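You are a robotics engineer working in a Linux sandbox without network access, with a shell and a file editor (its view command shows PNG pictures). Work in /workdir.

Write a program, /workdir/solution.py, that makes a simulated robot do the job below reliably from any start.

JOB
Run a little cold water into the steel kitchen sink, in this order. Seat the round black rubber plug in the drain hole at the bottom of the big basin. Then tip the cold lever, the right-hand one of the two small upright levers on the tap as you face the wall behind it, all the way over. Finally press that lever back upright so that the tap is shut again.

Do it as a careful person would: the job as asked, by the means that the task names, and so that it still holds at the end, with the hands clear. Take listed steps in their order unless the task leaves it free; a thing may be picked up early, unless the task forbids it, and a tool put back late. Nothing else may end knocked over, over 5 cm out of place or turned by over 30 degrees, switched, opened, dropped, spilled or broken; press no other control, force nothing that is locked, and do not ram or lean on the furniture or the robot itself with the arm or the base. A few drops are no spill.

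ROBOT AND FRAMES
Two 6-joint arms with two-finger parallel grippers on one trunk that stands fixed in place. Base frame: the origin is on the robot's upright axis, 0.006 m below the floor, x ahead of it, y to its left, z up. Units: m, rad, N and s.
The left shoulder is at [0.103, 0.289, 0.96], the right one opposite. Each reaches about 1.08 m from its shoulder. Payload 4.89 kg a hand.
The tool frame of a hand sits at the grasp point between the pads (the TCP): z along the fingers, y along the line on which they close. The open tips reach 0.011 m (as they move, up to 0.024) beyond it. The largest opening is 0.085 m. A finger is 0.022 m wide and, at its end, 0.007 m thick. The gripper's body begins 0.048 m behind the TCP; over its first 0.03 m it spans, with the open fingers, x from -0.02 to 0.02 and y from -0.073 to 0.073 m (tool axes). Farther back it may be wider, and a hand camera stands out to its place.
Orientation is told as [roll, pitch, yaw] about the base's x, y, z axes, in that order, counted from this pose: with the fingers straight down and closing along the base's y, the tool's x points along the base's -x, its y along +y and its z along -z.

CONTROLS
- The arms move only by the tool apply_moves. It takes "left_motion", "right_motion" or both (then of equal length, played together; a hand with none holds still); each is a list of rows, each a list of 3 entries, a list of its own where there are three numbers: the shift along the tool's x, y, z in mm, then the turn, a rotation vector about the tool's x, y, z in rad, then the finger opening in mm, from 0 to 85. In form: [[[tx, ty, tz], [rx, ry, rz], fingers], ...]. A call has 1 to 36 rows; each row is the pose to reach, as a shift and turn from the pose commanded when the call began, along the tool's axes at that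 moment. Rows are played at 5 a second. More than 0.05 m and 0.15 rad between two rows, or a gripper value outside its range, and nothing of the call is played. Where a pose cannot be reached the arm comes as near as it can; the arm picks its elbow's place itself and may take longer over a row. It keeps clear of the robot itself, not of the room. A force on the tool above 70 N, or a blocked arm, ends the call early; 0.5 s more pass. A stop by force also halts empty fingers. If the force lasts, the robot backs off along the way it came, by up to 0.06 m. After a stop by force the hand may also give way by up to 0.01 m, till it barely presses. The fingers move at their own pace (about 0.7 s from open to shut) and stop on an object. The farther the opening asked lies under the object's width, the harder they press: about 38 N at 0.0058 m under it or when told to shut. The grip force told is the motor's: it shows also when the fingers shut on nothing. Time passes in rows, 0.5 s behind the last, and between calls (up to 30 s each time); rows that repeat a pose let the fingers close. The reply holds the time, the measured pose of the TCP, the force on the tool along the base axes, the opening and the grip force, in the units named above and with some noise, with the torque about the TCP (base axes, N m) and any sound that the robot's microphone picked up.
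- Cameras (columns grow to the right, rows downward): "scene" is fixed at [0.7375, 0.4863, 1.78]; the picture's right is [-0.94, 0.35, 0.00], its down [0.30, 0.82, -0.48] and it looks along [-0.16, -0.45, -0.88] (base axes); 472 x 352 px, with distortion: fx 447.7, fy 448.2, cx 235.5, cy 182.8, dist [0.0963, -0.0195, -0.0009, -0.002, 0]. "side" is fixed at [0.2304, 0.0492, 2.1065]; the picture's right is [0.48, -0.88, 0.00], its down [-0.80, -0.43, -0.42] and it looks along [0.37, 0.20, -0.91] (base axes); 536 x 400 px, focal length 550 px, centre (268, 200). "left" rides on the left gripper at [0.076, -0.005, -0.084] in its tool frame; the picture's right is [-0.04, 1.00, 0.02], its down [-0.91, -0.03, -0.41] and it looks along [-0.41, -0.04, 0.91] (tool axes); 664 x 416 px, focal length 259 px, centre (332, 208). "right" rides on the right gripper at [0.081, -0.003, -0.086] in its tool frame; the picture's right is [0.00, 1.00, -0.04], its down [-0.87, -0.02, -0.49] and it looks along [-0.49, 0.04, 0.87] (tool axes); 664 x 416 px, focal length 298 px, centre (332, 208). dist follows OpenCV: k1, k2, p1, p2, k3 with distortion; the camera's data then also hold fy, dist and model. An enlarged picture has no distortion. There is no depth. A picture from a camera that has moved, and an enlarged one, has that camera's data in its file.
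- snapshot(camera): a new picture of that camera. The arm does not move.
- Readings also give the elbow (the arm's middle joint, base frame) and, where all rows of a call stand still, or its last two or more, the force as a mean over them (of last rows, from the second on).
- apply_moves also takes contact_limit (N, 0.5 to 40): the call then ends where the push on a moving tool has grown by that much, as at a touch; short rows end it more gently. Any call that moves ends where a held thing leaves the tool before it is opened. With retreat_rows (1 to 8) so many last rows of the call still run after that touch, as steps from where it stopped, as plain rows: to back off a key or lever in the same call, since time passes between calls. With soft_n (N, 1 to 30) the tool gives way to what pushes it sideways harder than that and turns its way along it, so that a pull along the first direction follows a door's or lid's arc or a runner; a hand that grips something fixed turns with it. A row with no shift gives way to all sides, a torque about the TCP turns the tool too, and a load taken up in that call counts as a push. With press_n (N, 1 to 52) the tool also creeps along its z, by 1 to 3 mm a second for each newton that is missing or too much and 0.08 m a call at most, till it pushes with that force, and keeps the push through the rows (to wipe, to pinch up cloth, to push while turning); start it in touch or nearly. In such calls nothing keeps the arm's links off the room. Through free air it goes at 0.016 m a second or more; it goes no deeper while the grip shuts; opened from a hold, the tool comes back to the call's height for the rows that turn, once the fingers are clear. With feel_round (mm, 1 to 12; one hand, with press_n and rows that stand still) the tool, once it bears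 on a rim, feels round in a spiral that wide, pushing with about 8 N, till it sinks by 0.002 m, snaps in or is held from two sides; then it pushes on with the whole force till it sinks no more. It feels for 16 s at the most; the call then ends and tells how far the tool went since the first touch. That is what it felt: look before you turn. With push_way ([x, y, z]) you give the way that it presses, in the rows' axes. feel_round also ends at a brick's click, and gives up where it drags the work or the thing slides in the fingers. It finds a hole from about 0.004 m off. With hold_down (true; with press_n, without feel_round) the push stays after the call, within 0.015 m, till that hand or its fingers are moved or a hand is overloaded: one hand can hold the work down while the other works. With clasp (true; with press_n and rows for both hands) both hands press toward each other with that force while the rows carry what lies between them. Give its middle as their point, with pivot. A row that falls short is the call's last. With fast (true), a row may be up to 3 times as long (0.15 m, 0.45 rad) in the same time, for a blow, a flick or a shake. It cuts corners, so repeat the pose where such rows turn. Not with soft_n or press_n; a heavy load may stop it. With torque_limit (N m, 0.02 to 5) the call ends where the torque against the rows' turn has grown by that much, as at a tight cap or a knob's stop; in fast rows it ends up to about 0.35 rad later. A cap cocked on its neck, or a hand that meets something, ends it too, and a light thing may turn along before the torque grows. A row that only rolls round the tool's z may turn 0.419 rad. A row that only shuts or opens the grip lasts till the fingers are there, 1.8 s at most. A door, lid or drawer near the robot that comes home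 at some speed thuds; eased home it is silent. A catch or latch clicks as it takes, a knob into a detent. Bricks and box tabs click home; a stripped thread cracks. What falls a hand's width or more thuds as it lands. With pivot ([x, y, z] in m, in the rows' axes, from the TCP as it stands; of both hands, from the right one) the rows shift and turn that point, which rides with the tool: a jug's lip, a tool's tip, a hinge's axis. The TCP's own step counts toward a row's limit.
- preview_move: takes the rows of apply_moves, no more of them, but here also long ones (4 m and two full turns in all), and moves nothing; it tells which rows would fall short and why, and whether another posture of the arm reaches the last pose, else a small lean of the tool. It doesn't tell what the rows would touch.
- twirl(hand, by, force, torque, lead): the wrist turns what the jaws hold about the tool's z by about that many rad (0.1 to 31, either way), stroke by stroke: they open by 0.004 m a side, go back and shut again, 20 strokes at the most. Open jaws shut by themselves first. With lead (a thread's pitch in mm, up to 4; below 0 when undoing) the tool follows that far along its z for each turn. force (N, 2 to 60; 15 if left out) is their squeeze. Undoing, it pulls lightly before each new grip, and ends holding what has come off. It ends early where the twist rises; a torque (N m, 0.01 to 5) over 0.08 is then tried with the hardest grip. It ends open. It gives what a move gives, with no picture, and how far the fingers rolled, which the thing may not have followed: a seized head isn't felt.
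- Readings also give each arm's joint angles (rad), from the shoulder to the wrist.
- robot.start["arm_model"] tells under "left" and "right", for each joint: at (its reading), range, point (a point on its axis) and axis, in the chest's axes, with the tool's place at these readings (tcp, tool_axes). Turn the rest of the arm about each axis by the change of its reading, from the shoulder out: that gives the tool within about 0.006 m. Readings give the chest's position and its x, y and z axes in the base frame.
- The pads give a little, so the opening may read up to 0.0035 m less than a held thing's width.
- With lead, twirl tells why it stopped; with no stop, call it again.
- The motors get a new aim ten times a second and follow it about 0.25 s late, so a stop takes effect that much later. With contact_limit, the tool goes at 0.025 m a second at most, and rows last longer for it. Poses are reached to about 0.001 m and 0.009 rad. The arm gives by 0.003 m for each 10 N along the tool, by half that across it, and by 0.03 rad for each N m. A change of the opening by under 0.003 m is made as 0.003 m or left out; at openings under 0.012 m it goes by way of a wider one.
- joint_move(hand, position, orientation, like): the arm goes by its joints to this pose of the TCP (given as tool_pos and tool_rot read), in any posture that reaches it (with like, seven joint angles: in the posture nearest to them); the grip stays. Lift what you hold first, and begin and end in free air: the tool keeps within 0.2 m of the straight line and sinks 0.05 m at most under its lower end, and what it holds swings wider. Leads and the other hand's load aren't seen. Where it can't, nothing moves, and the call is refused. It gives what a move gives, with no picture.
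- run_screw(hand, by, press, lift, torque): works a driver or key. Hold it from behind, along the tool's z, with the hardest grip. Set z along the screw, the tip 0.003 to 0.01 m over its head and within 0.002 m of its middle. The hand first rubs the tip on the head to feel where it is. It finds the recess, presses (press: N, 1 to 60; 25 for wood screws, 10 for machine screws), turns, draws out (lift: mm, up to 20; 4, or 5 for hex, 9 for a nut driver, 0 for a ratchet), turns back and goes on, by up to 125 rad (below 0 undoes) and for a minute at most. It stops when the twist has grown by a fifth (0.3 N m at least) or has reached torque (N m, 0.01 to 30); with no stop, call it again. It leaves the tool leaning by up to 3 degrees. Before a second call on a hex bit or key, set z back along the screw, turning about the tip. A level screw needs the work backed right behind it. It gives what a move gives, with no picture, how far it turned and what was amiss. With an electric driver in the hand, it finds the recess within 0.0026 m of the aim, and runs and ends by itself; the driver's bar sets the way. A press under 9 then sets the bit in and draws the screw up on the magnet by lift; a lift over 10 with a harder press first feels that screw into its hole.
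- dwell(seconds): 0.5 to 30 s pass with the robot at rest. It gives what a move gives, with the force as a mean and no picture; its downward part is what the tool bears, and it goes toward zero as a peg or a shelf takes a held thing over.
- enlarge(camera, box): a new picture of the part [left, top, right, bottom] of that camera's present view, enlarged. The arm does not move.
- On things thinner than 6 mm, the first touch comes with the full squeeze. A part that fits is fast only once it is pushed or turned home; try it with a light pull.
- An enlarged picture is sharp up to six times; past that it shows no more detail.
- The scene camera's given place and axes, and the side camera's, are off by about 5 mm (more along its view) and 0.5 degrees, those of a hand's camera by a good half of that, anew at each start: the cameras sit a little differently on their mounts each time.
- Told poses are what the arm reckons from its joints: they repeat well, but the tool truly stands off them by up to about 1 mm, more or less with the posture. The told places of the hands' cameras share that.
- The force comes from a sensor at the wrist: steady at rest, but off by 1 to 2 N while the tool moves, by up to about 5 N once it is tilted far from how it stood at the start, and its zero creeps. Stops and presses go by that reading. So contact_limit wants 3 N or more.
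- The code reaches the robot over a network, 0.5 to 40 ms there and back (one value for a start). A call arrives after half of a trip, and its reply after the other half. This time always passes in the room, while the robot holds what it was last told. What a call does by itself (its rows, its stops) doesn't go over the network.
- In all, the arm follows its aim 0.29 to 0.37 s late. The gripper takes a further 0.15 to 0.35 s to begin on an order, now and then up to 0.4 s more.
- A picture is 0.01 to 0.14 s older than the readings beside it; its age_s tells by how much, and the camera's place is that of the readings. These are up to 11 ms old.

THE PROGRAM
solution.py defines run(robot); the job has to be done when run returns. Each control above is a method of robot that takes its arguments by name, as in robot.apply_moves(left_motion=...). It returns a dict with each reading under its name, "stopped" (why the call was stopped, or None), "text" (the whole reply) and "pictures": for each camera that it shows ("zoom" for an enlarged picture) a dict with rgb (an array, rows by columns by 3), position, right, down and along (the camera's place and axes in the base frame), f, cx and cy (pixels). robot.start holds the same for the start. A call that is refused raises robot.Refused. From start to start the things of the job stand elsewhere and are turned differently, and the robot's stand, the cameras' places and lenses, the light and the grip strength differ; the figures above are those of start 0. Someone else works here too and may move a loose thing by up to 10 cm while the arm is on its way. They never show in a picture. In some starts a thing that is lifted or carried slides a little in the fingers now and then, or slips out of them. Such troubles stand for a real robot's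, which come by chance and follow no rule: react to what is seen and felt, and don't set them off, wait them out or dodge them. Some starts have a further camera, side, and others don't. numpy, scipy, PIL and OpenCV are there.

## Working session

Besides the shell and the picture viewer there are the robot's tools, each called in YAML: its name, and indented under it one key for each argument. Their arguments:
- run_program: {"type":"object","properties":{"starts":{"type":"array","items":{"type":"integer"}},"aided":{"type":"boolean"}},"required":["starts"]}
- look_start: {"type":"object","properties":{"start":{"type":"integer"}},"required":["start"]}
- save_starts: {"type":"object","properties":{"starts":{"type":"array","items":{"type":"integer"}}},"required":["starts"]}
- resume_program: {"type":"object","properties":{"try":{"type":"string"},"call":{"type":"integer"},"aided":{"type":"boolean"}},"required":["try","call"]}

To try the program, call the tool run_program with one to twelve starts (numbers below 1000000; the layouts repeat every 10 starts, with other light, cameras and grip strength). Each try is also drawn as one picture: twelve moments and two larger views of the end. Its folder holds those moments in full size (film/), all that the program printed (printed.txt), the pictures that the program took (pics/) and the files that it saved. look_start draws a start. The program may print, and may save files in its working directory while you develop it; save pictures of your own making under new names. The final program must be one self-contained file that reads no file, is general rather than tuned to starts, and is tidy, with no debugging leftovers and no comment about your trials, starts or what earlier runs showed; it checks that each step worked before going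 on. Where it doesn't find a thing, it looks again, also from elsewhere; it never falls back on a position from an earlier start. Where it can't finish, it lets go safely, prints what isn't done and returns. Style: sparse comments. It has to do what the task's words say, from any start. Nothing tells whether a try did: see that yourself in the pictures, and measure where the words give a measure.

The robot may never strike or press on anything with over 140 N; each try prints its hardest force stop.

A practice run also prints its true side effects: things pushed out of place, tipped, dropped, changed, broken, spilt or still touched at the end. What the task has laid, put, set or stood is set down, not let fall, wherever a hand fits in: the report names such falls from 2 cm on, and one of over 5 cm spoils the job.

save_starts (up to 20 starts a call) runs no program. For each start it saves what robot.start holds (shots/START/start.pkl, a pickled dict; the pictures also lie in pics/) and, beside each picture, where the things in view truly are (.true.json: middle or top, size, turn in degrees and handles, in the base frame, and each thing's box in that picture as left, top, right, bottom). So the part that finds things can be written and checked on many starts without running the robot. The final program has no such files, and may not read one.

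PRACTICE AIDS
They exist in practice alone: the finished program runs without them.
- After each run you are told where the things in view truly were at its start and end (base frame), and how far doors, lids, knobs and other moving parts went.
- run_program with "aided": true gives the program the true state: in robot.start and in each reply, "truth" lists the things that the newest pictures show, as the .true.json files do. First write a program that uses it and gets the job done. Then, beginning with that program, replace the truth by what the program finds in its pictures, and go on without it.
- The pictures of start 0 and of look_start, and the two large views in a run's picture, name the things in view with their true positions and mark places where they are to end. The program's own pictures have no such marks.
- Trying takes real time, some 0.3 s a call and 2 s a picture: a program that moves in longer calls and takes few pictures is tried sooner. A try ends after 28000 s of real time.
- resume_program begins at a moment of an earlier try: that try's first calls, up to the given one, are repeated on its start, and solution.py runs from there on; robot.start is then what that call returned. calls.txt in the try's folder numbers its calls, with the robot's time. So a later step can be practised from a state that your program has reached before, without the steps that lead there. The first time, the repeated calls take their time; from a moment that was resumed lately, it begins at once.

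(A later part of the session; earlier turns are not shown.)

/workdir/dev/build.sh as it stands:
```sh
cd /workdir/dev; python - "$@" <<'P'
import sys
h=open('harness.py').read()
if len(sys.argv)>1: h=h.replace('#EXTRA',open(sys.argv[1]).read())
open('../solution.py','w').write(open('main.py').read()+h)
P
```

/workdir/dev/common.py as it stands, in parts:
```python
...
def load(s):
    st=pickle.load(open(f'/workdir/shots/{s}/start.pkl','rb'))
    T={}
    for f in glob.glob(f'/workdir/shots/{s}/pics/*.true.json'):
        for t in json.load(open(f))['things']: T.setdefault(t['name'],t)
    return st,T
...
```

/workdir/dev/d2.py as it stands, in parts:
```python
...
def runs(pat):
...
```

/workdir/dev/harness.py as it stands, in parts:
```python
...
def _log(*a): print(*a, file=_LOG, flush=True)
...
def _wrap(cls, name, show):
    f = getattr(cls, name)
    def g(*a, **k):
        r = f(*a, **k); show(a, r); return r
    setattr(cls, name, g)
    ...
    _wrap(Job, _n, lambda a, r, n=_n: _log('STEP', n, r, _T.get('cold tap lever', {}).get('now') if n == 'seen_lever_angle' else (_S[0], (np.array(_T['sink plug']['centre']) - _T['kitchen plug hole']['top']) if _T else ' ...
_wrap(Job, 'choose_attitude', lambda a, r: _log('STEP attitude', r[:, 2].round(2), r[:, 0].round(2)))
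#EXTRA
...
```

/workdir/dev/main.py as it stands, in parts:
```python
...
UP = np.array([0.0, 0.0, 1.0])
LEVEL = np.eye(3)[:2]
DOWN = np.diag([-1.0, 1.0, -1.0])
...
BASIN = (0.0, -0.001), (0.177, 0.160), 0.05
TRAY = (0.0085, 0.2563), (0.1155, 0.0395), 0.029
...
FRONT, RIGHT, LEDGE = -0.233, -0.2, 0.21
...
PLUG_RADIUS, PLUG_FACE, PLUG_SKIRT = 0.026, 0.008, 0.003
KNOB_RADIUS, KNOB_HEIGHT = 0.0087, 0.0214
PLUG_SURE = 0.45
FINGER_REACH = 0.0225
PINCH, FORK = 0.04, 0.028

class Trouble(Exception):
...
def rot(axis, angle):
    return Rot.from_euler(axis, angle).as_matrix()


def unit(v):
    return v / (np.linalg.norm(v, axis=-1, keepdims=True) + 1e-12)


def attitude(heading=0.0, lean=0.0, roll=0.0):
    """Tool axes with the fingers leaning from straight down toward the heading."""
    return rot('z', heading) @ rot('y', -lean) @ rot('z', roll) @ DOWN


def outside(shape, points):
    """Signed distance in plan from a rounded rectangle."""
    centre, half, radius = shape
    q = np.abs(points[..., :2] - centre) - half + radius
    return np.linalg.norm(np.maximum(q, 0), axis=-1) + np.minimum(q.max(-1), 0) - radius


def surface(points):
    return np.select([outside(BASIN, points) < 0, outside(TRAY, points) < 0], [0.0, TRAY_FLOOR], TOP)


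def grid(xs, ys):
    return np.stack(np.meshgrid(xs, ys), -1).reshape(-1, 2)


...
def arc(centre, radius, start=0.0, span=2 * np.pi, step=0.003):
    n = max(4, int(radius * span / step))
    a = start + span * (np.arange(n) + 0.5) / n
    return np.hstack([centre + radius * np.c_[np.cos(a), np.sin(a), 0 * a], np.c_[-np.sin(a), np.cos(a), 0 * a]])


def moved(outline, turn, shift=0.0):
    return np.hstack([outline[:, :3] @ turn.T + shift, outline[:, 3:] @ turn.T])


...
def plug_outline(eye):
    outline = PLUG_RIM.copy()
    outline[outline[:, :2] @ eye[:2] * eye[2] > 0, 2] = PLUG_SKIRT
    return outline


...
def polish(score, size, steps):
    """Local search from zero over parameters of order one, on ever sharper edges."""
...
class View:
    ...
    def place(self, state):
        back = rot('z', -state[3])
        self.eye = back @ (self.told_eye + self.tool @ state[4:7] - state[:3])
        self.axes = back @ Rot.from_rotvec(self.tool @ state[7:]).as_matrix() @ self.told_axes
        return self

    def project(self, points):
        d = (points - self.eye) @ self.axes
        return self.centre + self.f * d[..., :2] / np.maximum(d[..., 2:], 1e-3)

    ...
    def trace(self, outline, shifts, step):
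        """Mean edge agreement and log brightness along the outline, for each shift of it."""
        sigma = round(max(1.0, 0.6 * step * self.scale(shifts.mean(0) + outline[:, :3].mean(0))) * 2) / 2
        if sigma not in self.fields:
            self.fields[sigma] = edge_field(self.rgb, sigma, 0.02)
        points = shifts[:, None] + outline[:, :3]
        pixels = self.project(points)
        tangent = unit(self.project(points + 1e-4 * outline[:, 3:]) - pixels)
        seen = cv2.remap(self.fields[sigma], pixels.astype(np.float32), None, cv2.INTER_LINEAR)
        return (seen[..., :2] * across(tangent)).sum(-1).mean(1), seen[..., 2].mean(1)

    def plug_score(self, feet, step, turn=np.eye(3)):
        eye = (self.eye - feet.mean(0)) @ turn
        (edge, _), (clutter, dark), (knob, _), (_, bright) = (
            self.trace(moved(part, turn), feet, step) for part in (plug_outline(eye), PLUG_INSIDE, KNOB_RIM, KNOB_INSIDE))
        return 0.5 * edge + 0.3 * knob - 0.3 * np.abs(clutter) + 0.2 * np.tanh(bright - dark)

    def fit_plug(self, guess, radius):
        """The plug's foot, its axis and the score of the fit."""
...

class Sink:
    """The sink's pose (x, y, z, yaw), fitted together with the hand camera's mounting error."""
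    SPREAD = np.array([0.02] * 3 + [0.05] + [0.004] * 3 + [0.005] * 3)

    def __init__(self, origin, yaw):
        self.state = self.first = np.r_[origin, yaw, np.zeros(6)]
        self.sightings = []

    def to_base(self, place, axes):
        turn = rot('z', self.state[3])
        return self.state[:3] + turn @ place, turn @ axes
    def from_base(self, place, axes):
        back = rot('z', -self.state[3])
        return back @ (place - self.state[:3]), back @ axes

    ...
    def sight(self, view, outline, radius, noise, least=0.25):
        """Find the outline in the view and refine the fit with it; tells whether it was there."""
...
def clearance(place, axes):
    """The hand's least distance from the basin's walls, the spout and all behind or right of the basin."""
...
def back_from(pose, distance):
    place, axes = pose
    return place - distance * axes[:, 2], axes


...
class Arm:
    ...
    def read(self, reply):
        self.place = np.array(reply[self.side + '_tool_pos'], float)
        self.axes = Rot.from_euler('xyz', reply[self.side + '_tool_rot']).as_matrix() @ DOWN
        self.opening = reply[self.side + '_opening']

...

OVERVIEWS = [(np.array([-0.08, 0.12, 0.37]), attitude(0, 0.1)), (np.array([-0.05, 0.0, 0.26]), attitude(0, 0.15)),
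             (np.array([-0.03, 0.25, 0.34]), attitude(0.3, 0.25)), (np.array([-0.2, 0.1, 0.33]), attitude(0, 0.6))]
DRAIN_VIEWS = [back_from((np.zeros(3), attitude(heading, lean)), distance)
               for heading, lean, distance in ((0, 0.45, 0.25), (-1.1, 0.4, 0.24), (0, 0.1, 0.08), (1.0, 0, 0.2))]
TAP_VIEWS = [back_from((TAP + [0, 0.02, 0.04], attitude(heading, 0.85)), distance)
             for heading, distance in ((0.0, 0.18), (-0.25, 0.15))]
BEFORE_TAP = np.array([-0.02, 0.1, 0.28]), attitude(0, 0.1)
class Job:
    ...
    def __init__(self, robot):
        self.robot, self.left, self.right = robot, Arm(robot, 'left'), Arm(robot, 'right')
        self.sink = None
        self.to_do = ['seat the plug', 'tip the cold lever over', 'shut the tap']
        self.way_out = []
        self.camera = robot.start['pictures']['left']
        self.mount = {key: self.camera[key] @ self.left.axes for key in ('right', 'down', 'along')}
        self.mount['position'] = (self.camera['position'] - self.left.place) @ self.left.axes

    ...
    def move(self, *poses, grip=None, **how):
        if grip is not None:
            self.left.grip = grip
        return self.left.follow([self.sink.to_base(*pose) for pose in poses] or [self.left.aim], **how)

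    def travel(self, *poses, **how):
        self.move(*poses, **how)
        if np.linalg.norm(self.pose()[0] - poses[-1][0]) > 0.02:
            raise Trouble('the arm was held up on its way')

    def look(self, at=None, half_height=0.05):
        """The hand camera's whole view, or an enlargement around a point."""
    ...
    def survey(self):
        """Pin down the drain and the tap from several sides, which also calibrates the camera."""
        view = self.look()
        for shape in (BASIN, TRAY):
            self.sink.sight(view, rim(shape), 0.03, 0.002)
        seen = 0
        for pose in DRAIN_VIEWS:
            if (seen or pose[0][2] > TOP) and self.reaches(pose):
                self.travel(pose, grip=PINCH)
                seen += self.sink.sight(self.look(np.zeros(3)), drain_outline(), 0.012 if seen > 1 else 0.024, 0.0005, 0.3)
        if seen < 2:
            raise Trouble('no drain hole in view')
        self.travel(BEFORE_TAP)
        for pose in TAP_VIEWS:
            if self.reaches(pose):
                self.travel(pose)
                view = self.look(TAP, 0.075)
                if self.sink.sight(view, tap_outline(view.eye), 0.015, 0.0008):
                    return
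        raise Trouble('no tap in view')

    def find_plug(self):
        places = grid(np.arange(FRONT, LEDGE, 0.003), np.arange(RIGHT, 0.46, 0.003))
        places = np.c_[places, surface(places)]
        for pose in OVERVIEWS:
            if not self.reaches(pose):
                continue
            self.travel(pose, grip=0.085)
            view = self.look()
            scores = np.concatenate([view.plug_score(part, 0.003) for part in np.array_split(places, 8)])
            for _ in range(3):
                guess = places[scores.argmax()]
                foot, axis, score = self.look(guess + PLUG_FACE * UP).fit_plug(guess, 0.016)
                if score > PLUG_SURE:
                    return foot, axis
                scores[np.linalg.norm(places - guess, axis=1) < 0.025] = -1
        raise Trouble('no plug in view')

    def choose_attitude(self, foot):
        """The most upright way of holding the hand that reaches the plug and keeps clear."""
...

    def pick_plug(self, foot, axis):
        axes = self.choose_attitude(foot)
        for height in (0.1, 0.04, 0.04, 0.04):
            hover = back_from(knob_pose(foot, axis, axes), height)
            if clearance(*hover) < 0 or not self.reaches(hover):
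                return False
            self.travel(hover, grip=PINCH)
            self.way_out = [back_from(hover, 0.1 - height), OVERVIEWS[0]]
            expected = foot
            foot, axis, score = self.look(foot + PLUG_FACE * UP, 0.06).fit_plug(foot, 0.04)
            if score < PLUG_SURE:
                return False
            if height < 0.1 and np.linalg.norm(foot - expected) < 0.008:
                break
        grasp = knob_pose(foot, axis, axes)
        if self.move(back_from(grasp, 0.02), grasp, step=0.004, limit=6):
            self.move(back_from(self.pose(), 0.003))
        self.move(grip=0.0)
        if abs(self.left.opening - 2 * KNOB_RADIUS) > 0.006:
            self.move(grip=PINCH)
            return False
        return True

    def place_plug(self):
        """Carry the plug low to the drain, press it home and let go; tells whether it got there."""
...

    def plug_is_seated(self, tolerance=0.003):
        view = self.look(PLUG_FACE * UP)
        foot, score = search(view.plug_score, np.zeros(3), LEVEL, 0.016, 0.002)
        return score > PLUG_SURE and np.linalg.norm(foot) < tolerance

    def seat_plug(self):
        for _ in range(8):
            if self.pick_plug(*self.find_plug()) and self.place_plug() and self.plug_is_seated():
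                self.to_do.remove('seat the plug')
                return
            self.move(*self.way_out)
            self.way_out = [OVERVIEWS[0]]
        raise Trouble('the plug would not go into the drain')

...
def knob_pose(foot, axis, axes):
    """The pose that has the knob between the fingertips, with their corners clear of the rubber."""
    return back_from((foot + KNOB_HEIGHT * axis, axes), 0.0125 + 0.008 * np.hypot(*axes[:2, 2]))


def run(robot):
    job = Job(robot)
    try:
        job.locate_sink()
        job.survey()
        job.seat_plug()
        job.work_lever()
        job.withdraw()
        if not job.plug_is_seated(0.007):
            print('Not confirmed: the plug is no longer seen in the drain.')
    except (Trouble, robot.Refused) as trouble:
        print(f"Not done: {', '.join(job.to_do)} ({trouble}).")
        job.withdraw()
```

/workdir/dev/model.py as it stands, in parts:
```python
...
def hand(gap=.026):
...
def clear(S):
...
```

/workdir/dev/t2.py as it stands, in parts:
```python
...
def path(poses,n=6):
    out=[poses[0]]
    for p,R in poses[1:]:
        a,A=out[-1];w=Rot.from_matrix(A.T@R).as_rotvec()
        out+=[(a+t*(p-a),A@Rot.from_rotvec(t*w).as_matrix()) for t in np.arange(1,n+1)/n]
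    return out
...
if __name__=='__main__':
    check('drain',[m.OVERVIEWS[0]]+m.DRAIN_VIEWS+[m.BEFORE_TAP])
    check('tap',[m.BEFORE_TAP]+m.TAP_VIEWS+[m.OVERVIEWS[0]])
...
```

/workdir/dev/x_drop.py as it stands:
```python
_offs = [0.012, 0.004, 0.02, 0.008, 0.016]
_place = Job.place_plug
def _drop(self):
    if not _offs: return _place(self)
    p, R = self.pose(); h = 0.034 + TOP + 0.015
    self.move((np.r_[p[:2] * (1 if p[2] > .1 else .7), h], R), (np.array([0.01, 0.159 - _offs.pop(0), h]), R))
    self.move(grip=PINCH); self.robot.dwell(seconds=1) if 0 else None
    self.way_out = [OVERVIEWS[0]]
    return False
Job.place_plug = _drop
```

```bash
cd /workdir/dev && grep -h -v SIGHT ../runs/014_start3?/log.txt | grep -v survey | cut -c1-150; python - <<'E'
import pickle
for d in (30,35):
    K=pickle.load(open(f'../runs/014_start{d}/keep.pkl','rb'));o=None
    for i,k in enumerate(K):
        t=k['T']['sink plug'];t={a:b for a,b in t.items() if a not in('box','name')}
        if t!=o: print(d,i,t)
        o=t
from d2 import *
ims=[]
for d,K,st in runs(['014*']):
    for k in K[-16:]:
        p=(np.array(k['T']['sink plug']['centre'])-st[:3])@rot('z',st[3])
        if k['v'].f<400 or np.linalg.norm(k['v'].project(p)-[332,208])<200: ims.append(cv2.resize(k['pic']['rgb'][::-1,::-1,::-1].copy(),None,fx=.65,fy=.65,interpolation=cv2.INTER_AREA))
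while len(ims)%4: ims.append(0*ims[0])
cv2.imwrite('s.png',np.vstack([np.hstack(ims[i:i+4]) for i in range(0,len(ims),4)]))
E
```

```text
  3.0 locate_sink r [-0.2808 -0.2996  0.4996] F [0.1, 1.0, -0.4] 0.0853  
  5.5 locate_sink l [-0.0798  0.1201  0.3702] F [-0.4, 0.2, 0.0] 0.0853  
  21.2 find_plug l [-0.0798  0.1204  0.3703] F [0.2, 0.3, -0.1] 0.0853  
PLUG 7 [-0.0729  0.2532  0.1315] [0.06 0.12 0.99] 0.69 knoberr [ 0.3  3.  -3. ] tilt 0
STEP attitude [ 0.  0. -1.] [-1.  0.  0.]
  23.4 pick_plug l [-0.0711  0.2558  0.2649] F [-0.1, -0.4, 0.2] 0.0403  
PLUG 8 [-0.0734  0.2525  0.1351] [ 0.08 -0.05  1.  ] 0.68 knoberr [ 0.5 -1.2  0.7] tilt 0
  24.7 pick_plug l [-0.0711  0.2513  0.2085] F [-0.1, 0.5, 0.6] 0.0403  
PLUG 9 [-0.0716  0.2523  0.1329] [ 0.11 -0.05  0.99] 0.66 knoberr [ 3.  -1.2 -1.5] tilt 0
  27.8 pick_plug l [-0.069   0.2513  0.1667] F [-0.1, -0.1, 0.5] 0.0403  
  29.2 pick_plug l [-0.069   0.2513  0.1668] F [0.1, 0.3, 1.1] 0.0176  
STEP pick_plug True 
  30.9 seat_plug l [0.0099 0.1472 0.1972] F [-0.6, 0.8, 0.0] 0.0176  
  32.4 seat_plug l [0.0101 0.1473 0.1982] F [-0.6, 0.5, 0.5] 0.0399  ['heard: thud']
  34.1 seat_plug l [-0.08    0.1198  0.3699] F [-0.3, -0.1, -0.7] 0.0399  
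  35.6 find_plug l [-0.08    0.1197  0.3701] F [-0.1, 0.1, -0.7] 0.0853  
PLUG 11 [ 0.0051  0.093  -0.0006] [0.09 0.02 1.  ] 0.87 knoberr [0.2 0.4 0.1] tilt 0
STEP attitude [ 0.07  0.13 -0.99] [-0.49 -0.86 -0.15]
  38.6 pick_plug l [-0.0012  0.0785  0.1329] F [-0.7, 0.8, 0.1] 0.0399  
PLUG 12 [0.0065 0.0916 0.    ] [0.08 0.05 1.  ] 0.79 knoberr [ 1.5 -0.1  0.7] tilt 0
  39.9 pick_plug l [0.0048 0.086  0.0743] F [-0.8, 0.5, 0.8] 0.0399  
PLUG 13 [ 0.0072  0.0933 -0.0012] [0.08 0.07 0.99] 0.74 knoberr [ 2.   1.9 -0.5] tilt 0
  43.1 pick_plug l [0.0082 0.0928 0.0334] F [-0.4, 0.8, 0.3] 0.0399  
  45.0 pick_plug l [0.0081 0.0928 0.0334] F [-0.6, 0.8, 0.8] 0.0176  
STEP pick_plug True 
  47.3 seat_plug l [0.0102 0.1553 0.1977] F [-0.5, -0.2, -0.2] 0.0176  
  48.6 seat_plug l [0.0102 0.1553 0.1977] F [-0.6, -0.2, 0.1] 0.0397  ['heard: thud']
  51.1 seat_plug l [-0.0798  0.1206  0.3702] F [-0.2, 0.2, -0.7] 0.0397  
  52.8 find_plug l [-0.0798  0.1201  0.3702] F [-0.1, 0.3, -0.5] 0.0853  
PLUG 15 [ 0.1641 -0.1733  0.1479] [-0.01  0.04  1.  ] 0.21 knoberr [238.4 -17.2 162.6] tilt 135
PLUG 16 [-0.0008  0.168   0.147 ] [-0.03 -0.06  1.  ] 0.22 knoberr [ 43.2 305.7 161.8] tilt 135
PLUG 17 [-0.1822  0.1596  0.1562] [0.03 0.   1.  ] 0.22 knoberr [-135.7  282.4  171. ] tilt 135
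  55.3 find_plug l [-0.0497 -0.      0.26  ] F [-0.5, 0.4, 0.5] 0.0853  
PLUG 19 [0.0972 0.262  0.1373] [-0.07 -0.01  1.  ] 0.36 knoberr [131.3 409.3 152. ] tilt 135
PLUG 20 [0.073  0.263  0.1329] [-0.06 -0.04  1.  ] 0.29 knoberr [107.4 407.3 147.6] tilt 135
PLUG 21 [-0.1365 -0.1485  0.0018] [0.07 0.01 1.  ] 0.24 knoberr [-61.5 -20.2  16.5] tilt 135
  58.3 find_plug l [-0.0299  0.2504  0.3401] F [-0.5, 0.1, 0.1] 0.0853  
PLUG 23 [ 0.1813 -0.0227  0.1484] [ 0.15 -0.08  0.99] 0.28 knoberr [245.5 132.3 162.8] tilt 135
PLUG 24 [0.1014 0.2695 0.1377] [0.09 0.04 1.  ] 0.33 knoberr [138.  418.4 152.3] tilt 135
PLUG 25 [-0.0066 -0.0008 -0.0051] [-0.06 -0.13  0.99] 0.3 knoberr [ 51.9 135.4   9.4] tilt 135
  61.0 find_plug l [-0.1998  0.0995  0.3305] F [-0.8, 0.6, 0.6] 0.0853  
PLUG 27 [ 0.2015 -0.1642  0.1492] [-0.02  0.06  1.  ] 0.34 knoberr [274.6  -4.4 163.9] tilt 135
PLUG 28 [0.2066 0.1875 0.1501] [-0.02 -0.04  1.  ] 0.41 knoberr [248.  344.3 164.8] tilt 135
PLUG 29 [0.0907 0.3533 0.1484] [0.33 0.16 0.93] 0.32 knoberr [124.8 503.9 161.7] tilt 135
  63.3 withdraw l [-0.0793  0.12    0.3699] F [-0.1, 0.0, -0.1] 0.0853  
END ['seat the plug', 'tip the cold lever over', 'shut the tap'] [ 0.6406 -0.0552  0.7594  0.0904 -0.0036  0.      0.0063  0.0003 -0.0026 -0.0009]
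  3.5 locate_sink r [-0.2801 -0.3     0.4996] F [-0.1, -0.4, -0.4] 0.0851  
  6.0 locate_sink l [-0.0799  0.1199  0.37  ] F [0.5, -1.2, -0.6] 0.0851  
  21.8 find_plug l [-0.08    0.1203  0.3705] F [-0.5, -0.1, -0.5] 0.0851  
PLUG 7 [0.0844 0.2534 0.1374] [0.04 0.03 1.  ] 0.45 knoberr [-3.8 -1.9  3.3] tilt 0
STEP attitude [ 0.  0. -1.] [-1.  0.  0.]
  24.1 pick_plug l [0.0855 0.2541 0.2719] F [-0.5, -0.8, 0.2] 0.04  
PLUG 8 [0.0887 0.2561 0.1319] [ 0.01 -0.08  1.  ] 0.65 knoberr [ 0.1 -1.6 -2.3] tilt 0
  25.4 pick_plug l [0.0893 0.2541 0.2059] F [0.0, -0.6, 0.2] 0.04  
PLUG 9 [0.0884 0.2555 0.1329] [-0.   -0.03  1.  ] 0.57 knoberr [-0.6 -1.  -1.2] tilt 0
  28.3 pick_plug l [0.089  0.2551 0.1672] F [-0.4, -0.1, -1.1] 0.04  
  29.7 pick_plug l [0.089  0.2551 0.1671] F [-0.3, -0.2, -0.9] 0.0176  
STEP pick_plug True 
  31.4 seat_plug l [0.01   0.1472 0.1978] F [0.1, 0.3, -0.6] 0.0173  
  32.7 seat_plug l [0.01   0.1472 0.1979] F [-0.1, 0.4, -0.3] 0.0403  ['heard: thud']
  34.3 seat_plug l [-0.08    0.1205  0.3702] F [0.2, -0.6, 0.1] 0.0403  
  36.0 find_plug l [-0.0799  0.1203  0.3703] F [0.5, -0.6, -0.3] 0.0851  
PLUG 11 [-0.0319 -0.0007  0.003 ] [-0.26 -0.06  0.96] 0.23 knoberr [-1.8  7.8 17.1] tilt 135
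PLUG 12 [-0.2017 -0.0399  0.1495] [ 0.07 -0.02  1.  ] 0.24 knoberr [-164.8  -29.7  164.4] tilt 135
PLUG 13 [-0.1959  0.0194  0.1501] [-0.06 -0.06  1.  ] 0.19 knoberr [-161.4   28.7  164.9] tilt 135
  38.5 find_plug l [-0.0499 -0.      0.2605] F [-0.1, -0.2, -0.2] 0.0851  
PLUG 15 [0.0997 0.2615 0.1372] [-0.09  0.02  1.  ] 0.39 knoberr [134.9 271.  152. ] tilt 135
PLUG 16 [0.1476 0.2488 0.1505] [0.01 0.05 1.  ] 0.3 knoberr [184.8 258.5 165.3] tilt 135
PLUG 17 [-0.1253  0.1832  0.1467] [0.09 0.01 1.  ] 0.23 knoberr [-86.7 193.6 161.5] tilt 135
  41.4 find_plug l [-0.0297  0.2501  0.34  ] F [0.2, -0.6, 0.3] 0.0851  
PLUG 19 [ 0.1963 -0.0379  0.1501] [-0.01  0.04  1.  ] 0.24 knoberr [231.5 -28.6 165. ] tilt 135
PLUG 20 [0.105  0.2681 0.1346] [ 0.13 -0.06  0.99] 0.34 knoberr [144.8 275.8 149.3] tilt 135
PLUG 21 [ 0.1377 -0.115   0.0008] [ 0.04 -0.05  1.  ] 0.29 knoberr [ 173.6 -107.3   15.6] tilt 135
  44.1 find_plug l [-0.1996  0.0999  0.3303] F [0.2, -0.1, 0.7] 0.0851  
PLUG 23 [ 0.1804 -0.1475  0.1495] [-0.03 -0.02  1.  ] 0.28 knoberr [ 214.6 -139.3  164.4] tilt 135
PLUG 24 [ 0.1281 -0.1204  0.0001] [ 0.02 -0.05  1.  ] 0.19 knoberr [ 163.5 -112.7   15. ] tilt 135
PLUG 25 [0.0953 0.3493 0.1493] [ 0.29 -0.05  0.96] 0.31 knoberr [138.9 357.1 163.3] tilt 135
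  46.4 withdraw l [-0.0805  0.1207  0.3699] F [-0.7, -0.1, 0.1] 0.0851  
END ['seat the plug', 'tip the cold lever over', 'shut the tap'] [ 0.6137 -0.0885  0.7595 -0.0054  0.0013 -0.0004 -0.0024  0.0026  0.0001  0.0021]
30 0 {'centre': [0.546, 0.19, 0.906], 'size': [0.052, 0.052, 0.025], 'yaw': 160.0, 'tilt': 0, 'foot_top_z': [0.893, 0.918], 'handles': [[0.546, 0.19, 0.915]]}
30 10 {'centre': [0.639, 0.038, 0.771], 'size': [0.052, 0.052, 0.025], 'yaw': 159.0, 'tilt': 0, 'foot_top_z': [0.758, 0.783], 'handles': [[0.639, 0.038, 0.78]]}
30 14 {'centre': [0.585, -0.19, 0.772], 'size': [0.052, 0.052, 0.025], 'yaw': 5.0, 'tilt': 135, 'foot_top_z': [0.738, 0.806], 'handles': [[0.581, -0.195, 0.766]]}
35 0 {'centre': [0.704, 0.167, 0.906], 'size': [0.052, 0.052, 0.025], 'yaw': 94.0, 'tilt': 0, 'foot_top_z': [0.894, 0.919], 'handles': [[0.704, 0.167, 0.915]]}
35 10 {'centre': [0.577, -0.092, 0.772], 'size': [0.052, 0.052, 0.025], 'yaw': -20.0, 'tilt': 135, 'foot_top_z': [0.738, 0.807], 'handles': [[0.578, -0.098, 0.766]]}
```

View /workdir/dev/s.png

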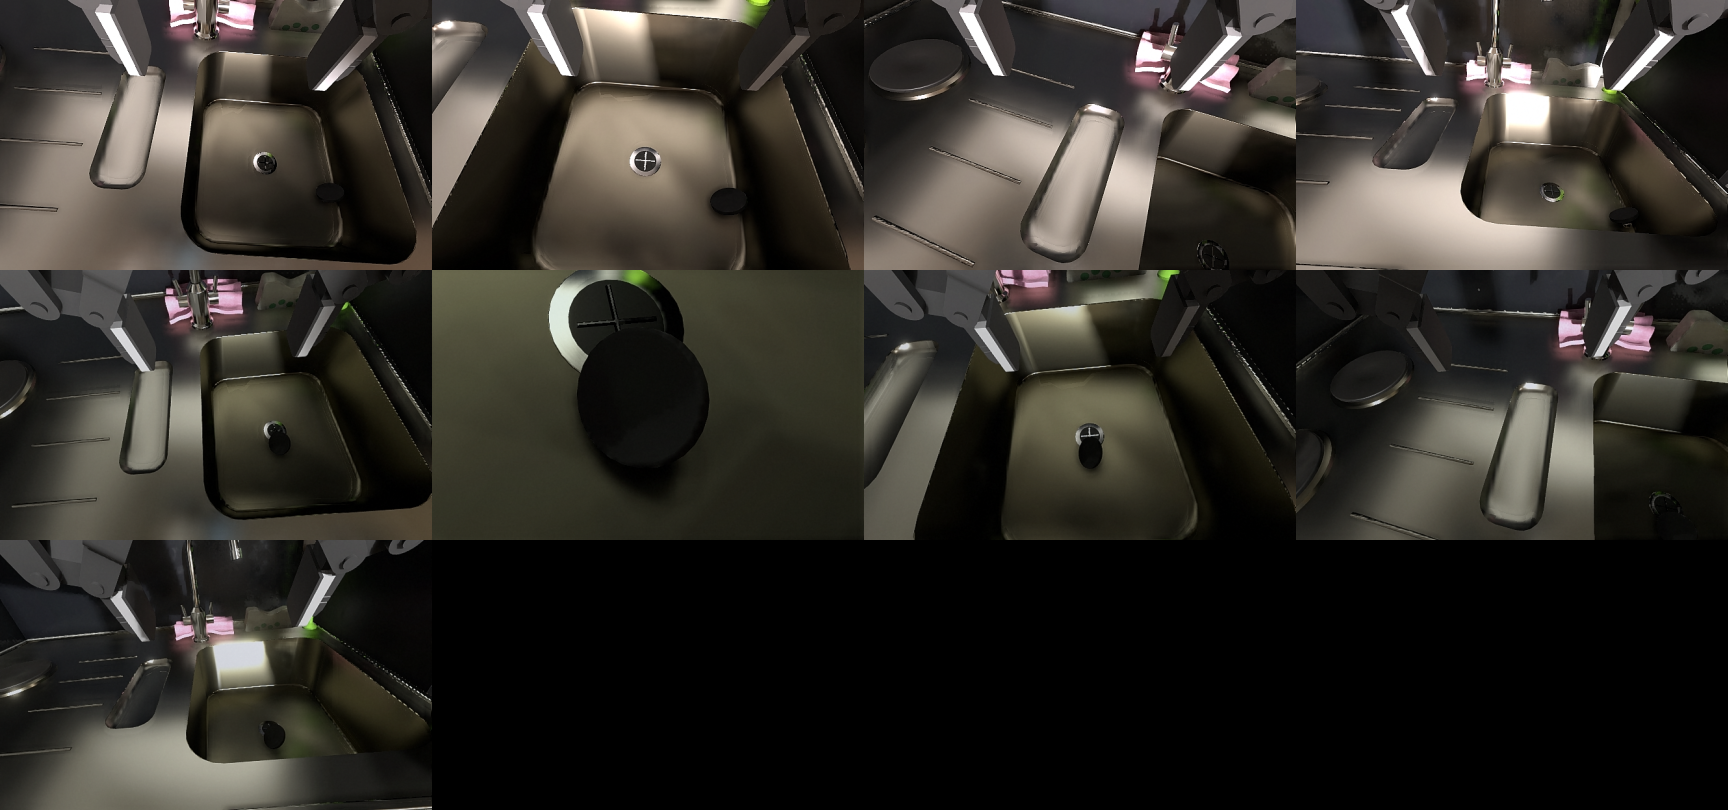

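```bash
cd /workdir/dev && python - <<'E'
s=open('main.py').read()
def rep(a,b):
    global s
    assert s.count(a)==1,(a,s.count(a));s=s.replace(a,b)
def between(a,b,new):
    global s
    i=s.index(a);j=s.index(b,i);s=s[:i]+new+s[j:]
rep('''

class Sink:''','''

def find_overturned(views):
    """Disc centre, knob heading and score of a plug that lies on its knob on the basin's floor."""
    def score(centres, step, heading):
        turn = rot('z', heading) @ rot('y', OVERTURNED_TILT)
        feet, total = centres - PLUG_FACE / 2 * turn[:, 2], 0.0
        for view in views:
            parts = plug_outline((view.eye - feet.mean(0)) @ turn), arc(0.004 * UP, 0.018), arc(0.004 * UP, 0.034, step=0.008)
            (edge, _), (clutter, dark), (_, around) = (view.trace(moved(part, turn), feet, step) for part in parts)
            total = total + 0.7 * edge - 0.3 * np.abs(clutter) + 0.3 * np.tanh(2 * (around - dark))
        return total / len(views)

    places = grid(*[np.arange(-0.16, 0.16, 0.004)] * 2)
    places = np.insert(places[outside(BASIN, places) < -0.015], 2, OVERTURNED_HEIGHT, 1)
    headings = np.radians(np.arange(-180, 180, 15))
    scores = np.array([score(places, 0.003, heading) for heading in headings])
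    i, j = np.unravel_index(scores.argmax(), scores.shape)
    x, best = polish(lambda x, step: score(places[j:j + 1] + 0.002 * x[:3], step, headings[i] + 0.1 * x[3])[0], 4, (0.002,))
    return places[j] + 0.002 * x[:3], headings[i] + 0.1 * x[3], best


class Sink:''')
rep("PLUG_SURE = 0.45","OVERTURNED_TILT, OVERTURNED_HEIGHT = np.radians(135), 0.0205\nPLUG_SURE = 0.45")
open('main.py','w').write(s)
E
cat > d4.py <<'E'
from d2 import *
import itertools,time
for d,K,st in runs(sys.argv[1:]):
    x=K[-1]['state'];W=[k for k in K if k['v'].f<400]
    for a,b in zip(W,W[1:]):
        t=b['T']['sink plug']
        if t['centre']!=a['T']['sink plug']['centre']: continue
        S=rot('z',x[3]);c=(t['centre']-x[:3])@S;ax=unit((np.array(t['handles'][0])-t['centre'])@S);t0=time.time()
        p,h,sc=find_overturned([a['v'].place(x),b['v'].place(x)])
        print(d,t['tilt'],1000*(p-c+.0085*ax),round(np.degrees(h)),round(np.degrees(np.arctan2(ax[1],ax[0]))),round(sc,2),round(time.time()-t0,1))
E
python d4.py '014*' '013*'
```

```text
013_start2 0 [  67.5 -248.1 -117.3] -149 0 0.49 2.9
013_start23 0 [ -79.2 -258.1 -117.8] 40 0 0.49 2.8
013_start23 0 [ 90.7 -54.7  16.8] 73 0 0.38 3.0
013_start46 0 [ -53.8 -256.5 -117.8] -147 0 0.49 2.6
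013_start46 0 [146.2 -84.7  14.7] -104 0 0.27 2.9
014_start30 0 [  92.9 -274.5 -212.1] -89 0 0.62 2.8
014_start30 135 [ 57.7 124.7  -0.7] 109 -134 0.47 2.9
014_start30 135 [214.5  89.4   1.2] -181 -134 0.4 3.0
014_start30 135 [150.2 -20.    1.4] 56 -134 0.32 2.9
014_start35 0 [ -98.4 -255.8 -117.4] 40 0 0.52 2.8
014_start35 135 [ 0.3  1.  -0.5] -83 -80 0.79 2.7
014_start35 135 [189.2 -69.5   2.4] -181 -80 0.39 2.7
014_start35 135 [-28.   -1.6  10.5] 19 -80 0.35 2.8
```

```bash
cd /workdir/dev && cat > ed.py <<'E'
s=open('/workdir/dev/main.py').read()
def rep(a,b):
    global s
    assert s.count(a)==1,(a,s.count(a));s=s.replace(a,b)
def between(a,b,new):
    global s
    i=s.index(a);j=s.index(b,i);s=s[:i]+new+s[j:]
def save(): open('/workdir/dev/main.py','w').write(s)
E
python - <<'E'
from ed import *
rep("Mean edge agreement and log brightness along","Mean edge agreement and the log brightnesses along")
rep("seen[..., 2].mean(1)","seen[..., 2]")
rep("np.tanh(bright - dark)","np.tanh(bright.mean(1) - dark.mean(1))")
between("            parts = plug_outline((view.eye","        return total / len","""            edge, _ = view.trace(moved(plug_outline((view.eye - feet.mean(0)) @ turn), turn), feet, step)
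            dark, around = (view.trace(moved(part, turn), centres, step)[1] for part in (inner, outer))
            contrast = np.tanh(3 * (around - dark.mean(1, keepdims=True))).mean(1)
            total = total + 0.7 * edge + 0.3 * contrast - dark.std(1)
""")
rep('''floor."""
    def score(centres''','''floor."""
    inner = np.vstack([arc([0, 0, 0], radius, step=0.007) for radius in (0.006, 0.018)])
    outer = arc([0, 0, 0], 0.035, step=0.01)

    def score(centres''')
save()
E
python d4.py '014*' '013*'
```

```text
013_start2 0 [ 215.  -252.9 -115.9] 169 0 0.37 2.3
013_start23 0 [  79.6 -289.3 -118.7] 174 0 0.44 2.2
013_start23 0 [ 88.1 -53.3  17.1] 72 0 0.21 2.2
013_start46 0 [  97.6 -320.5 -117.6] -176 0 0.46 2.0
013_start46 0 [150.2 -81.1  16.7] 13 0 0.1 2.3
014_start30 0 [ 217.5 -193.8 -117.9] -177 0 0.43 2.2
014_start30 135 [201.   85.8  15.8] -180 -134 0.49 2.2
014_start30 135 [219.1  85.   -3. ] -181 -134 0.4 2.2
014_start30 135 [213.7  84.3   4.1] -187 -134 0.25 2.3
014_start35 0 [  56.3 -198.  -118. ] -178 0 0.48 2.0
014_start35 135 [-0.2  0.7  1.2] -86 -80 0.72 2.2
014_start35 135 [187.7  -8.   -4.1] -181 -80 0.41 2.2
014_start35 135 [1.  2.  4.8] -14 -80 0.29 2.1
```

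```bash
cd /workdir/dev && python - <<'E'
from ed import *
rep("def find_overturned(views):","def fit_overturned(views, guess):")
between("    places = grid(*[np.arange(-0.16","    headings = np","""    places = guess + grid(*[np.arange(-0.02, 0.021, 0.002)] * 2) @ LEVEL
""")
rep("score(places, 0.003, heading)","score(places, 0.002, heading)")
rep("headings[i] + 0.1 * x[3])[0], 4, (0.002,))","headings[i] + 0.1 * x[3])[0], 4, (0.0015,))")
between("OVERVIEWS = [","DRAIN_VIEWS","""OVERVIEW = np.array([-0.08, 0.12, 0.37]), attitude(0, 0.1)
BASIN_VIEWS = [(np.array([0.0, 0.08, 0.24]), DOWN), (np.array([-0.04, -0.07, 0.24]), DOWN)]
PLUG_VIEWS = [(np.array([-0.025, 0.25, 0.32]), attitude(0, 0.15)), OVERVIEW, *BASIN_VIEWS,
              (np.array([-0.15, 0.15, 0.33]), attitude(0, 0.4))]
""")
import ed
ed.s=ed.s.replace("OVERVIEWS[0]","OVERVIEW")
rep("""        view = self.look()
        for shape in (BASIN, TRAY):
            self.sink.sight(view,""","""        self.empty_basin = self.look()
        for shape in (BASIN, TRAY):
            self.sink.sight(self.empty_basin,""")
rep("        self.sink = None\n","        self.sink = self.empty_basin = None\n")
between("    def find_plug(self):","    def pick_plug",'''    def find_plug(self, first_view):
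        """Foot and axis of the plug if it stands knob up, else None."""
        places = grid(np.arange(FRONT, LEDGE - PLUG_RADIUS, 0.003), np.arange(RIGHT, 0.46, 0.003))
        places = np.c_[places, surface(places)]
        for pose in PLUG_VIEWS[first_view:] + PLUG_VIEWS[:first_view]:
            if not self.reaches(pose):
                continue
            self.travel(pose, grip=WIDE)
            view = self.look()
            scores = np.concatenate([view.plug_score(part, 0.003) for part in np.array_split(places, 8)])
            for _ in range(2):
                guess = places[scores.argmax()]
                foot, axis, score = self.look(guess + PLUG_FACE * UP).fit_plug(guess, 0.016)
                if score > PLUG_SURE:
                    return foot, axis
                scores[np.linalg.norm(places - guess, axis=1) < 0.025] = -1
        return None

    def find_overturned(self):
        """Disc centre and knob heading of a plug that has fallen into the basin, where that has darkened."""
        places = grid(*[np.arange(-0.16, 0.16, 0.004)] * 2)
        places = np.insert(places[outside(BASIN, places) < -0.015], 2, OVERTURNED_HEIGHT, 1)
        self.travel(OVERVIEW, grip=WIDE)
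        before, now = (view.place(self.sink.state).trace(arc([0, 0, 0], 0.01), places, 0.008)[1].mean(1)
                       for view in (self.empty_basin, self.look()))
        guess = places[np.argmax(before - now)]
        views = [self.look(guess)]
        for pose in BASIN_VIEWS:
            if self.reaches(pose):
                self.travel(pose)
                views.append(self.look(guess))
        centre, heading, score = fit_overturned(views, guess)
        if score < 0.25:
            raise Trouble('no plug in view')
        return centre, heading

    def best_grasp(self, options):
        """Of (awkwardness, pose) pairs, the best pose that keeps clear and is in reach, else None."""
        rated = [(awkward, min(clearance(*back_from(pose, d)) for d in (0, 0.05, 0.1)), pose) for awkward, pose in options]
        for _, room, pose in sorted(rated, key=lambda r: r[0] + 40 * max(0, 0.02 - r[1])):
            if room > 0 and self.reaches(back_from(pose, 0.11), pose, (0.1 * UP, pose[1])):
                return pose
        return None

    def right_plug(self):
        """Take an overturned plug by its raised edge and tip it onto its foot, or first fetch it from a wall."""
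        centre, heading = self.find_overturned()
        side = rot('z', heading)[:, 0]
        edge = centre + PLUG_RADIUS * unit(side + UP)
        roll = -np.copysign(np.pi / 2, heading)
        pinch = self.best_grasp([(-lean, back_from((edge, attitude(heading, -lean, roll)), FINGER_REACH - 0.012))
                                 for lean in (0.45, 0.3)])
        if pinch:
            take, opening = pinch, PINCH
            put = 0.06 * side + 0.045 * UP, attitude(heading, 0.55, roll)
        else:
            take, opening = self.best_grasp([(awkward, back_from((centre, axes), 0.014)) for awkward, axes in HOLDS]), 0.072
            if not take:
                raise Trouble('the plug is out of reach')
            put = -0.06 * side + (take[0][2] - 0.015) * UP, take[1]
        self.travel(back_from(take, 0.1), grip=opening)
        self.move(back_from(take, 0.035))
        if self.move(take, step=0.004, limit=5):
            self.move(back_from(self.pose(), 0.003))
        self.move(grip=0.0)
        place, axes = self.pose()
        self.move((place + 0.025 * UP, axes), (put[0] + 0.035 * UP, put[1]), step=0.02)
        if self.left.opening > 0.003:
            self.move(put, step=0.002, limit=4)
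        self.move(grip=opening)
        self.move(back_from(self.pose(), 0.08), step=0.01)

''')
rep("""        axes = self.choose_attitude(foot)
""","""        grasp = self.best_grasp([(awkward, knob_pose(foot, axis, axes)) for awkward, axes in HOLDS])
        if not grasp:
            return False
        axes = grasp[1]
""")
between("        for _ in range(8):\n            if self.pick","                self.to_do.remove('seat","""        for attempt in range(10):
            plug = self.find_plug(attempt % len(PLUG_VIEWS))
            if not plug:
                self.right_plug()
            elif self.pick_plug(*plug) and self.place_plug() and self.plug_is_seated(0.003 + 0.0004 * attempt):
""")
rep("def plug_is_seated(self, tolerance=0.003)","def plug_is_seated(self, tolerance)")
rep("plug_is_seated(0.007)","plug_is_seated(0.008)")
rep("PINCH, FORK = 0.04, 0.028","WIDE, PINCH, FORK = 0.085, 0.04, 0.028")
rep("""attitude(0, 0.1)


class Job""","""attitude(0, 0.1)
HOLDS = [(abs(lean) + 0.15 * abs(heading), attitude(heading, lean))
         for heading in np.radians(np.arange(-150, 151, 30)) for lean in (0.0, 0.15, 0.3, 0.45, -0.15, -0.3)]


class Job""")
save()
ed.s=open('harness.py').read()
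rep("""_wrap(Job, 'choose_attitude', lambda a, r: _log('STEP attitude', r[:, 2].round(2), r[:, 0].round(2)))""","""_wrap(Job, 'best_grasp', lambda a, r: _log('STEP grasp', r and (r[1][:, 2].round(2), r[1][:, 0].round(2), round(clearance(*r), 3))))
_fo = fit_overturned
def fit_overturned(v, g):
    r = _fo(v, g); e = ''
    if _T:
        t = _T['sink plug']; f = lambda p: _J[0].sink.from_base(np.array(p), DOWN)[0]; ax = unit(f(t['handles'][0]) - f(t['centre']))
        e = 'true', f(t['centre']) - .0085 * ax, round(np.degrees(np.arctan2(ax[1], ax[0]))), t['tilt']
    _log('OVER', len(_KEEP) - 1, g, r[0], round(np.degrees(r[1])), round(r[2], 2), *e); return r""")
open('harness.py','w').write(ed.s)
E
sed -i 's/^_offs = .*/_offs = [0.012, 0.004]/; s/; self.robot.dwell.*//' x_drop.py; sh build.sh x_drop.py
cat > t5.py <<'E'
from t2 import *
# coverage of grasps over the basin floor and clearance of the real arm there
ST=[(.64,-.06,5),(.66,-.2,-7),(.59,.81,7),(.86,.28,-2),(.75,-.134,-7),(.58,.41,-3)]
lim=np.delete(M.AM['left']['range'],2,0)
class J(m.Job):
    def __init__(s,st): s.S=rot('z',np.radians(st[2]));s.h=np.array([*st[:2],.755]);s.q0=M.ik(s.h+s.S@m.OVERVIEW[0],s.S@m.OVERVIEW[1])[0]
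    def reaches(s,*poses):
        q=s.q0;s.cl={}
        for p,R in path([m.OVERVIEW,poses[0]],3)[1:]+list(poses[1:]):
            q,e=M.ik(s.h+s.S@p,s.S@R,q)
            if e>1e-3 or (q<lim[:,0]).any() or (q>lim[:,1]).any(): return False
            A=M.arm(q);A[:,:3]=(A[:,:3]-s.h)@s.S
            for k,v in M.clear(np.vstack([A,M.place(M.hand(.04),p,R)])).items(): s.cl[k]=min(s.cl.get(k,9),v)
        return True
if __name__=='__main__':
  for st in ST:
    j=J(st);print(st)
    for u in(.145,.1,0,-.1,-.145):
        o=[]
        for v in(.128,.08,0,-.08,-.128):
            p=np.array([u,v,0]);p*=.95 if m.outside(m.BASIN,p)>-.028 else 1
            g=j.best_grasp([(a,m.knob_pose(p,m.UP,R)) for a,R in m.HOLDS])
            o.append('%-16s'%('NONE' if not g else '%s %.3f'%min(j.cl.items(),key=lambda x:x[1])))
        print('  ',*o)
E
python t5.py
```

```text
(0.64, -0.06, 5)
   NONE             counter 0.010    counter 0.020    counter 0.010    NONE            
   counter 0.011    counter 0.030    counter 0.029    counter 0.022    counter 0.011   
   counter 0.021    counter 0.016    counter 0.052    counter 0.016    counter 0.021   
   counter 0.011    counter 0.011    counter 0.026    counter 0.019    counter 0.011   
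   NONE             NONE             tap -0.008       tap -0.008       NONE            
(0.66, -0.2, -7)
   NONE             counter 0.010    counter 0.020    counter 0.010    NONE            
   counter 0.011    counter 0.030    counter 0.029    counter 0.030    counter 0.011   
   counter 0.011    counter 0.016    counter 0.052    counter 0.022    counter 0.021   
   counter 0.003    counter 0.011    counter 0.026    counter 0.019    counter 0.011   
   NONE             NONE             tap -0.008       tap -0.008       NONE            
(0.59, 0.81, 7)
   NONE             counter 0.010    counter 0.020    counter 0.010    NONE            
   counter 0.011    counter 0.030    counter 0.029    counter 0.022    counter 0.011   
   shelf -0.003     counter 0.016    counter 0.052    counter 0.016    counter 0.021   
   counter 0.011    counter 0.011    shelf 0.011      counter 0.019    counter 0.011   
   NONE             counter 0.010    counter 0.010    NONE             NONE            
(0.86, 0.28, -2)
   NONE             counter 0.010    counter 0.016    counter 0.010    NONE            
   counter 0.011    counter 0.030    counter 0.029    counter 0.022    counter 0.011   
   counter 0.021    counter 0.016    counter 0.052    counter 0.016    counter 0.021   
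   counter 0.011    counter 0.011    counter 0.026    counter 0.019    counter 0.011   
   NONE             counter -0.003   tap -0.008       tap -0.008       NONE            
(0.75, -0.134, -7)
   NONE             counter 0.010    counter 0.018    NONE             NONE            
   counter 0.011    counter 0.030    counter 0.044    counter 0.016    NONE            
   counter 0.011    counter 0.016    counter 0.052    counter 0.022    counter 0.021   
   NONE             counter 0.011    counter 0.026    counter 0.019    counter 0.011   
   NONE             NONE             NONE             NONE             NONE            
(0.58, 0.41, -3)
   NONE             counter 0.010    counter 0.020    counter 0.010    NONE            
   counter 0.011    counter 0.030    counter 0.029    counter 0.022    counter 0.011   
   counter 0.021    counter 0.016    counter 0.052    counter 0.016    counter 0.021   
   counter 0.011    counter 0.011    counter 0.026    counter 0.019    counter 0.011   
   NONE             counter 0.010    counter 0.010    tap -0.008       NONE            
```

run_program:
  starts: [30,35]
  aided: true

```text
start 30: the program crashed; ended at 33 s after 37 calls; force stops 0; side effects: sink plug tipped; sink plug was dropped, not set down; picture: runs/015_start30/film.png
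truly, at the start (base frame, m): sink plug middle [0.546, 0.19, 0.906], turned 160.0 degrees; kitchen plug hole top [0.64, -0.055, 0.758], turned -85.0 degrees; cold tap lever middle [0.858, 0.085, 0.969], turned to 0.0 degrees (shut 0.0, open 75.0); back plate knob middle [0.349, 0.445, 0.871], turned to 0.0 degrees (shut 0.0, open 210.0); front plate knob middle [0.342, 0.524, 0.872], turned to 0.0 degrees (shut 0.0, open 210.0); kitchen tap spout middle [0.819, 0.071, 1.138], turned to 0.0 degrees (shut -35.0, open 20.0); hot tap lever middle [0.853, 0.15, 0.969], turned to 0.0 degrees (shut 0.0, open 75.0); microwave door middle [0.68, -0.526, 1.311], turned to 0.0 degrees (shut 0.0, open 96.0)
truly, at the end (base frame, m): sink plug middle [0.642, 0.029, 0.772], turned -158.0 degrees; kitchen plug hole top [0.64, -0.055, 0.758], turned -85.0 degrees; cold tap lever middle [0.858, 0.085, 0.969], turned to 0.0 degrees (shut 0.0, open 75.0); hot tap lever middle [0.853, 0.15, 0.969], turned to 0.0 degrees (shut 0.0, open 75.0); kitchen tap spout middle [0.819, 0.071, 1.138], turned to 0.0 degrees (shut -35.0, open 20.0); dish cloth middle [0.931, 0.115, 0.922], its own corners [[0.852, 0.193, 0.914], [0.882, 0.021, 0.912], [0.99, 0.032, 0.929], [0.972, 0.211, 0.93]], 55% lying open; sponge middle [0.914, -0.088, 0.936]; microwave door middle [0.68, -0.526, 1.311], turned to 0.0 degrees (shut 0.0, open 96.0); dish brush middle [0.898, -0.198, 1.04], turned -86.0 degrees
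truly, parts that move: cold tap lever turns from 0 (shut) to 75 (open) degrees: 0 at the start, 0 to 0 on the way, 0 at the end; back plate knob turns from 0 (shut) to 210 (open) degrees: 0 at the start, 0 to 0 on the way, 0 at the end; front plate knob turns from 0 (shut) to 210 (open) degrees: 0 at the start, 0 to 0 on the way, 0 at the end; kitchen tap spout turns from -35 (shut) to 20 (open) degrees: 0 at the start, 0 to 0 on the way, 0 at the end; hot tap lever turns from 0 (shut) to 75 (open) degrees: 0 at the start, 0 to 0 on the way, 0 at the end; microwave door turns from 0 (shut) to 96 (open) degrees: 0 at the start, 0 to 0 on the way, 0 at the end; sink cupboard door turns from 0 (shut) to 105 (open) degrees: 0 at the start, 0 to 0 on the way, 0 at the end
Traceback (most recent call last):
  File "solution.py", line 775, in run
    try: _run(_Rec(robot))
         ~~~~^^^^^^^^^^^^^
  File "solution.py", line 696, in run
    job.seat_plug()
    ~~~~~~~~~~~~~^^
  File "solution.py", line 631, in seat_plug
    elif self.pick_plug(*plug) and self.place_plug() and self.plug_is_seated(0.003 + 0.0004 * attempt):
                                   ~~~~~~~~~~~~~~~^^
  File "solution.py", line 769, in _drop
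    self.way_out = [OVERVIEWS[0]]
                    ^^^^^^^^^
NameError: name 'OVERVIEWS' is not defined. Did you mean: 'OVERVIEW'?

start 35: the program crashed; ended at 35 s after 39 calls; force stops 0; side effects: sink plug tipped; sink plug was dropped, not set down; picture: runs/015_start35/film.png
truly, at the start (base frame, m): sink plug middle [0.704, 0.167, 0.906], turned 94.0 degrees; kitchen plug hole top [0.614, -0.088, 0.759], turned -90.0 degrees; cold tap lever middle [0.844, 0.03, 0.969], turned to 0.0 degrees (shut 0.0, open 75.0); back plate knob middle [0.371, 0.436, 0.871], turned to 0.0 degrees (shut 0.0, open 210.0); kitchen tap spout middle [0.804, 0.02, 1.139], turned to 0.0 degrees (shut -35.0, open 20.0); front plate knob middle [0.371, 0.515, 0.872], turned to 0.0 degrees (shut 0.0, open 210.0); dish brush middle [0.86, -0.261, 1.04], turned -93.0 degrees
truly, at the end (base frame, m): sink plug middle [0.609, -0.076, 0.775], turned -106.0 degrees; kitchen plug hole top [0.614, -0.088, 0.759], turned -90.0 degrees; cold tap lever middle [0.844, 0.03, 0.969], turned to 0.0 degrees (shut 0.0, open 75.0); hot tap lever middle [0.845, 0.095, 0.969], turned to 0.0 degrees (shut 0.0, open 75.0); kitchen tap spout middle [0.804, 0.02, 1.139], turned to 0.0 degrees (shut -35.0, open 20.0); dish cloth middle [0.919, 0.054, 0.922], its own corners [[0.847, 0.138, 0.915], [0.861, -0.036, 0.912], [0.97, -0.035, 0.93], [0.969, 0.145, 0.93]], 55% lying open; sponge middle [0.883, -0.147, 0.936]; dish brush middle [0.86, -0.261, 1.04], turned -93.0 degrees
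truly, parts that move: cold tap lever turns from 0 (shut) to 75 (open) degrees: 0 at the start, 0 to 0 on the way, 0 at the end; back plate knob turns from 0 (shut) to 210 (open) degrees: 0 at the start, 0 to 0 on the way, 0 at the end; kitchen tap spout turns from -35 (shut) to 20 (open) degrees: 0 at the start, 0 to 0 on the way, 0 at the end; front plate knob turns from 0 (shut) to 210 (open) degrees: 0 at the start, 0 to 0 on the way, 0 at the end; hot tap lever turns from 0 (shut) to 75 (open) degrees: 0 at the start, 0 to 0 on the way, 0 at the end; sink cupboard door turns from 0 (shut) to 105 (open) degrees: 0 at the start, 0 to 0 on the way, 0 at the end
Traceback (most recent call last):
  File "solution.py", line 775, in run
    try: _run(_Rec(robot))
         ~~~~^^^^^^^^^^^^^
  File "solution.py", line 696, in run
    job.seat_plug()
    ~~~~~~~~~~~~~^^
  File "solution.py", line 631, in seat_plug
    elif self.pick_plug(*plug) and self.place_plug() and self.plug_is_seated(0.003 + 0.0004 * attempt):
                                   ~~~~~~~~~~~~~~~^^
  File "solution.py", line 769, in _drop
    self.way_out = [OVERVIEWS[0]]
                    ^^^^^^^^^
NameError: name 'OVERVIEWS' is not defined. Did you mean: 'OVERVIEW'?
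```

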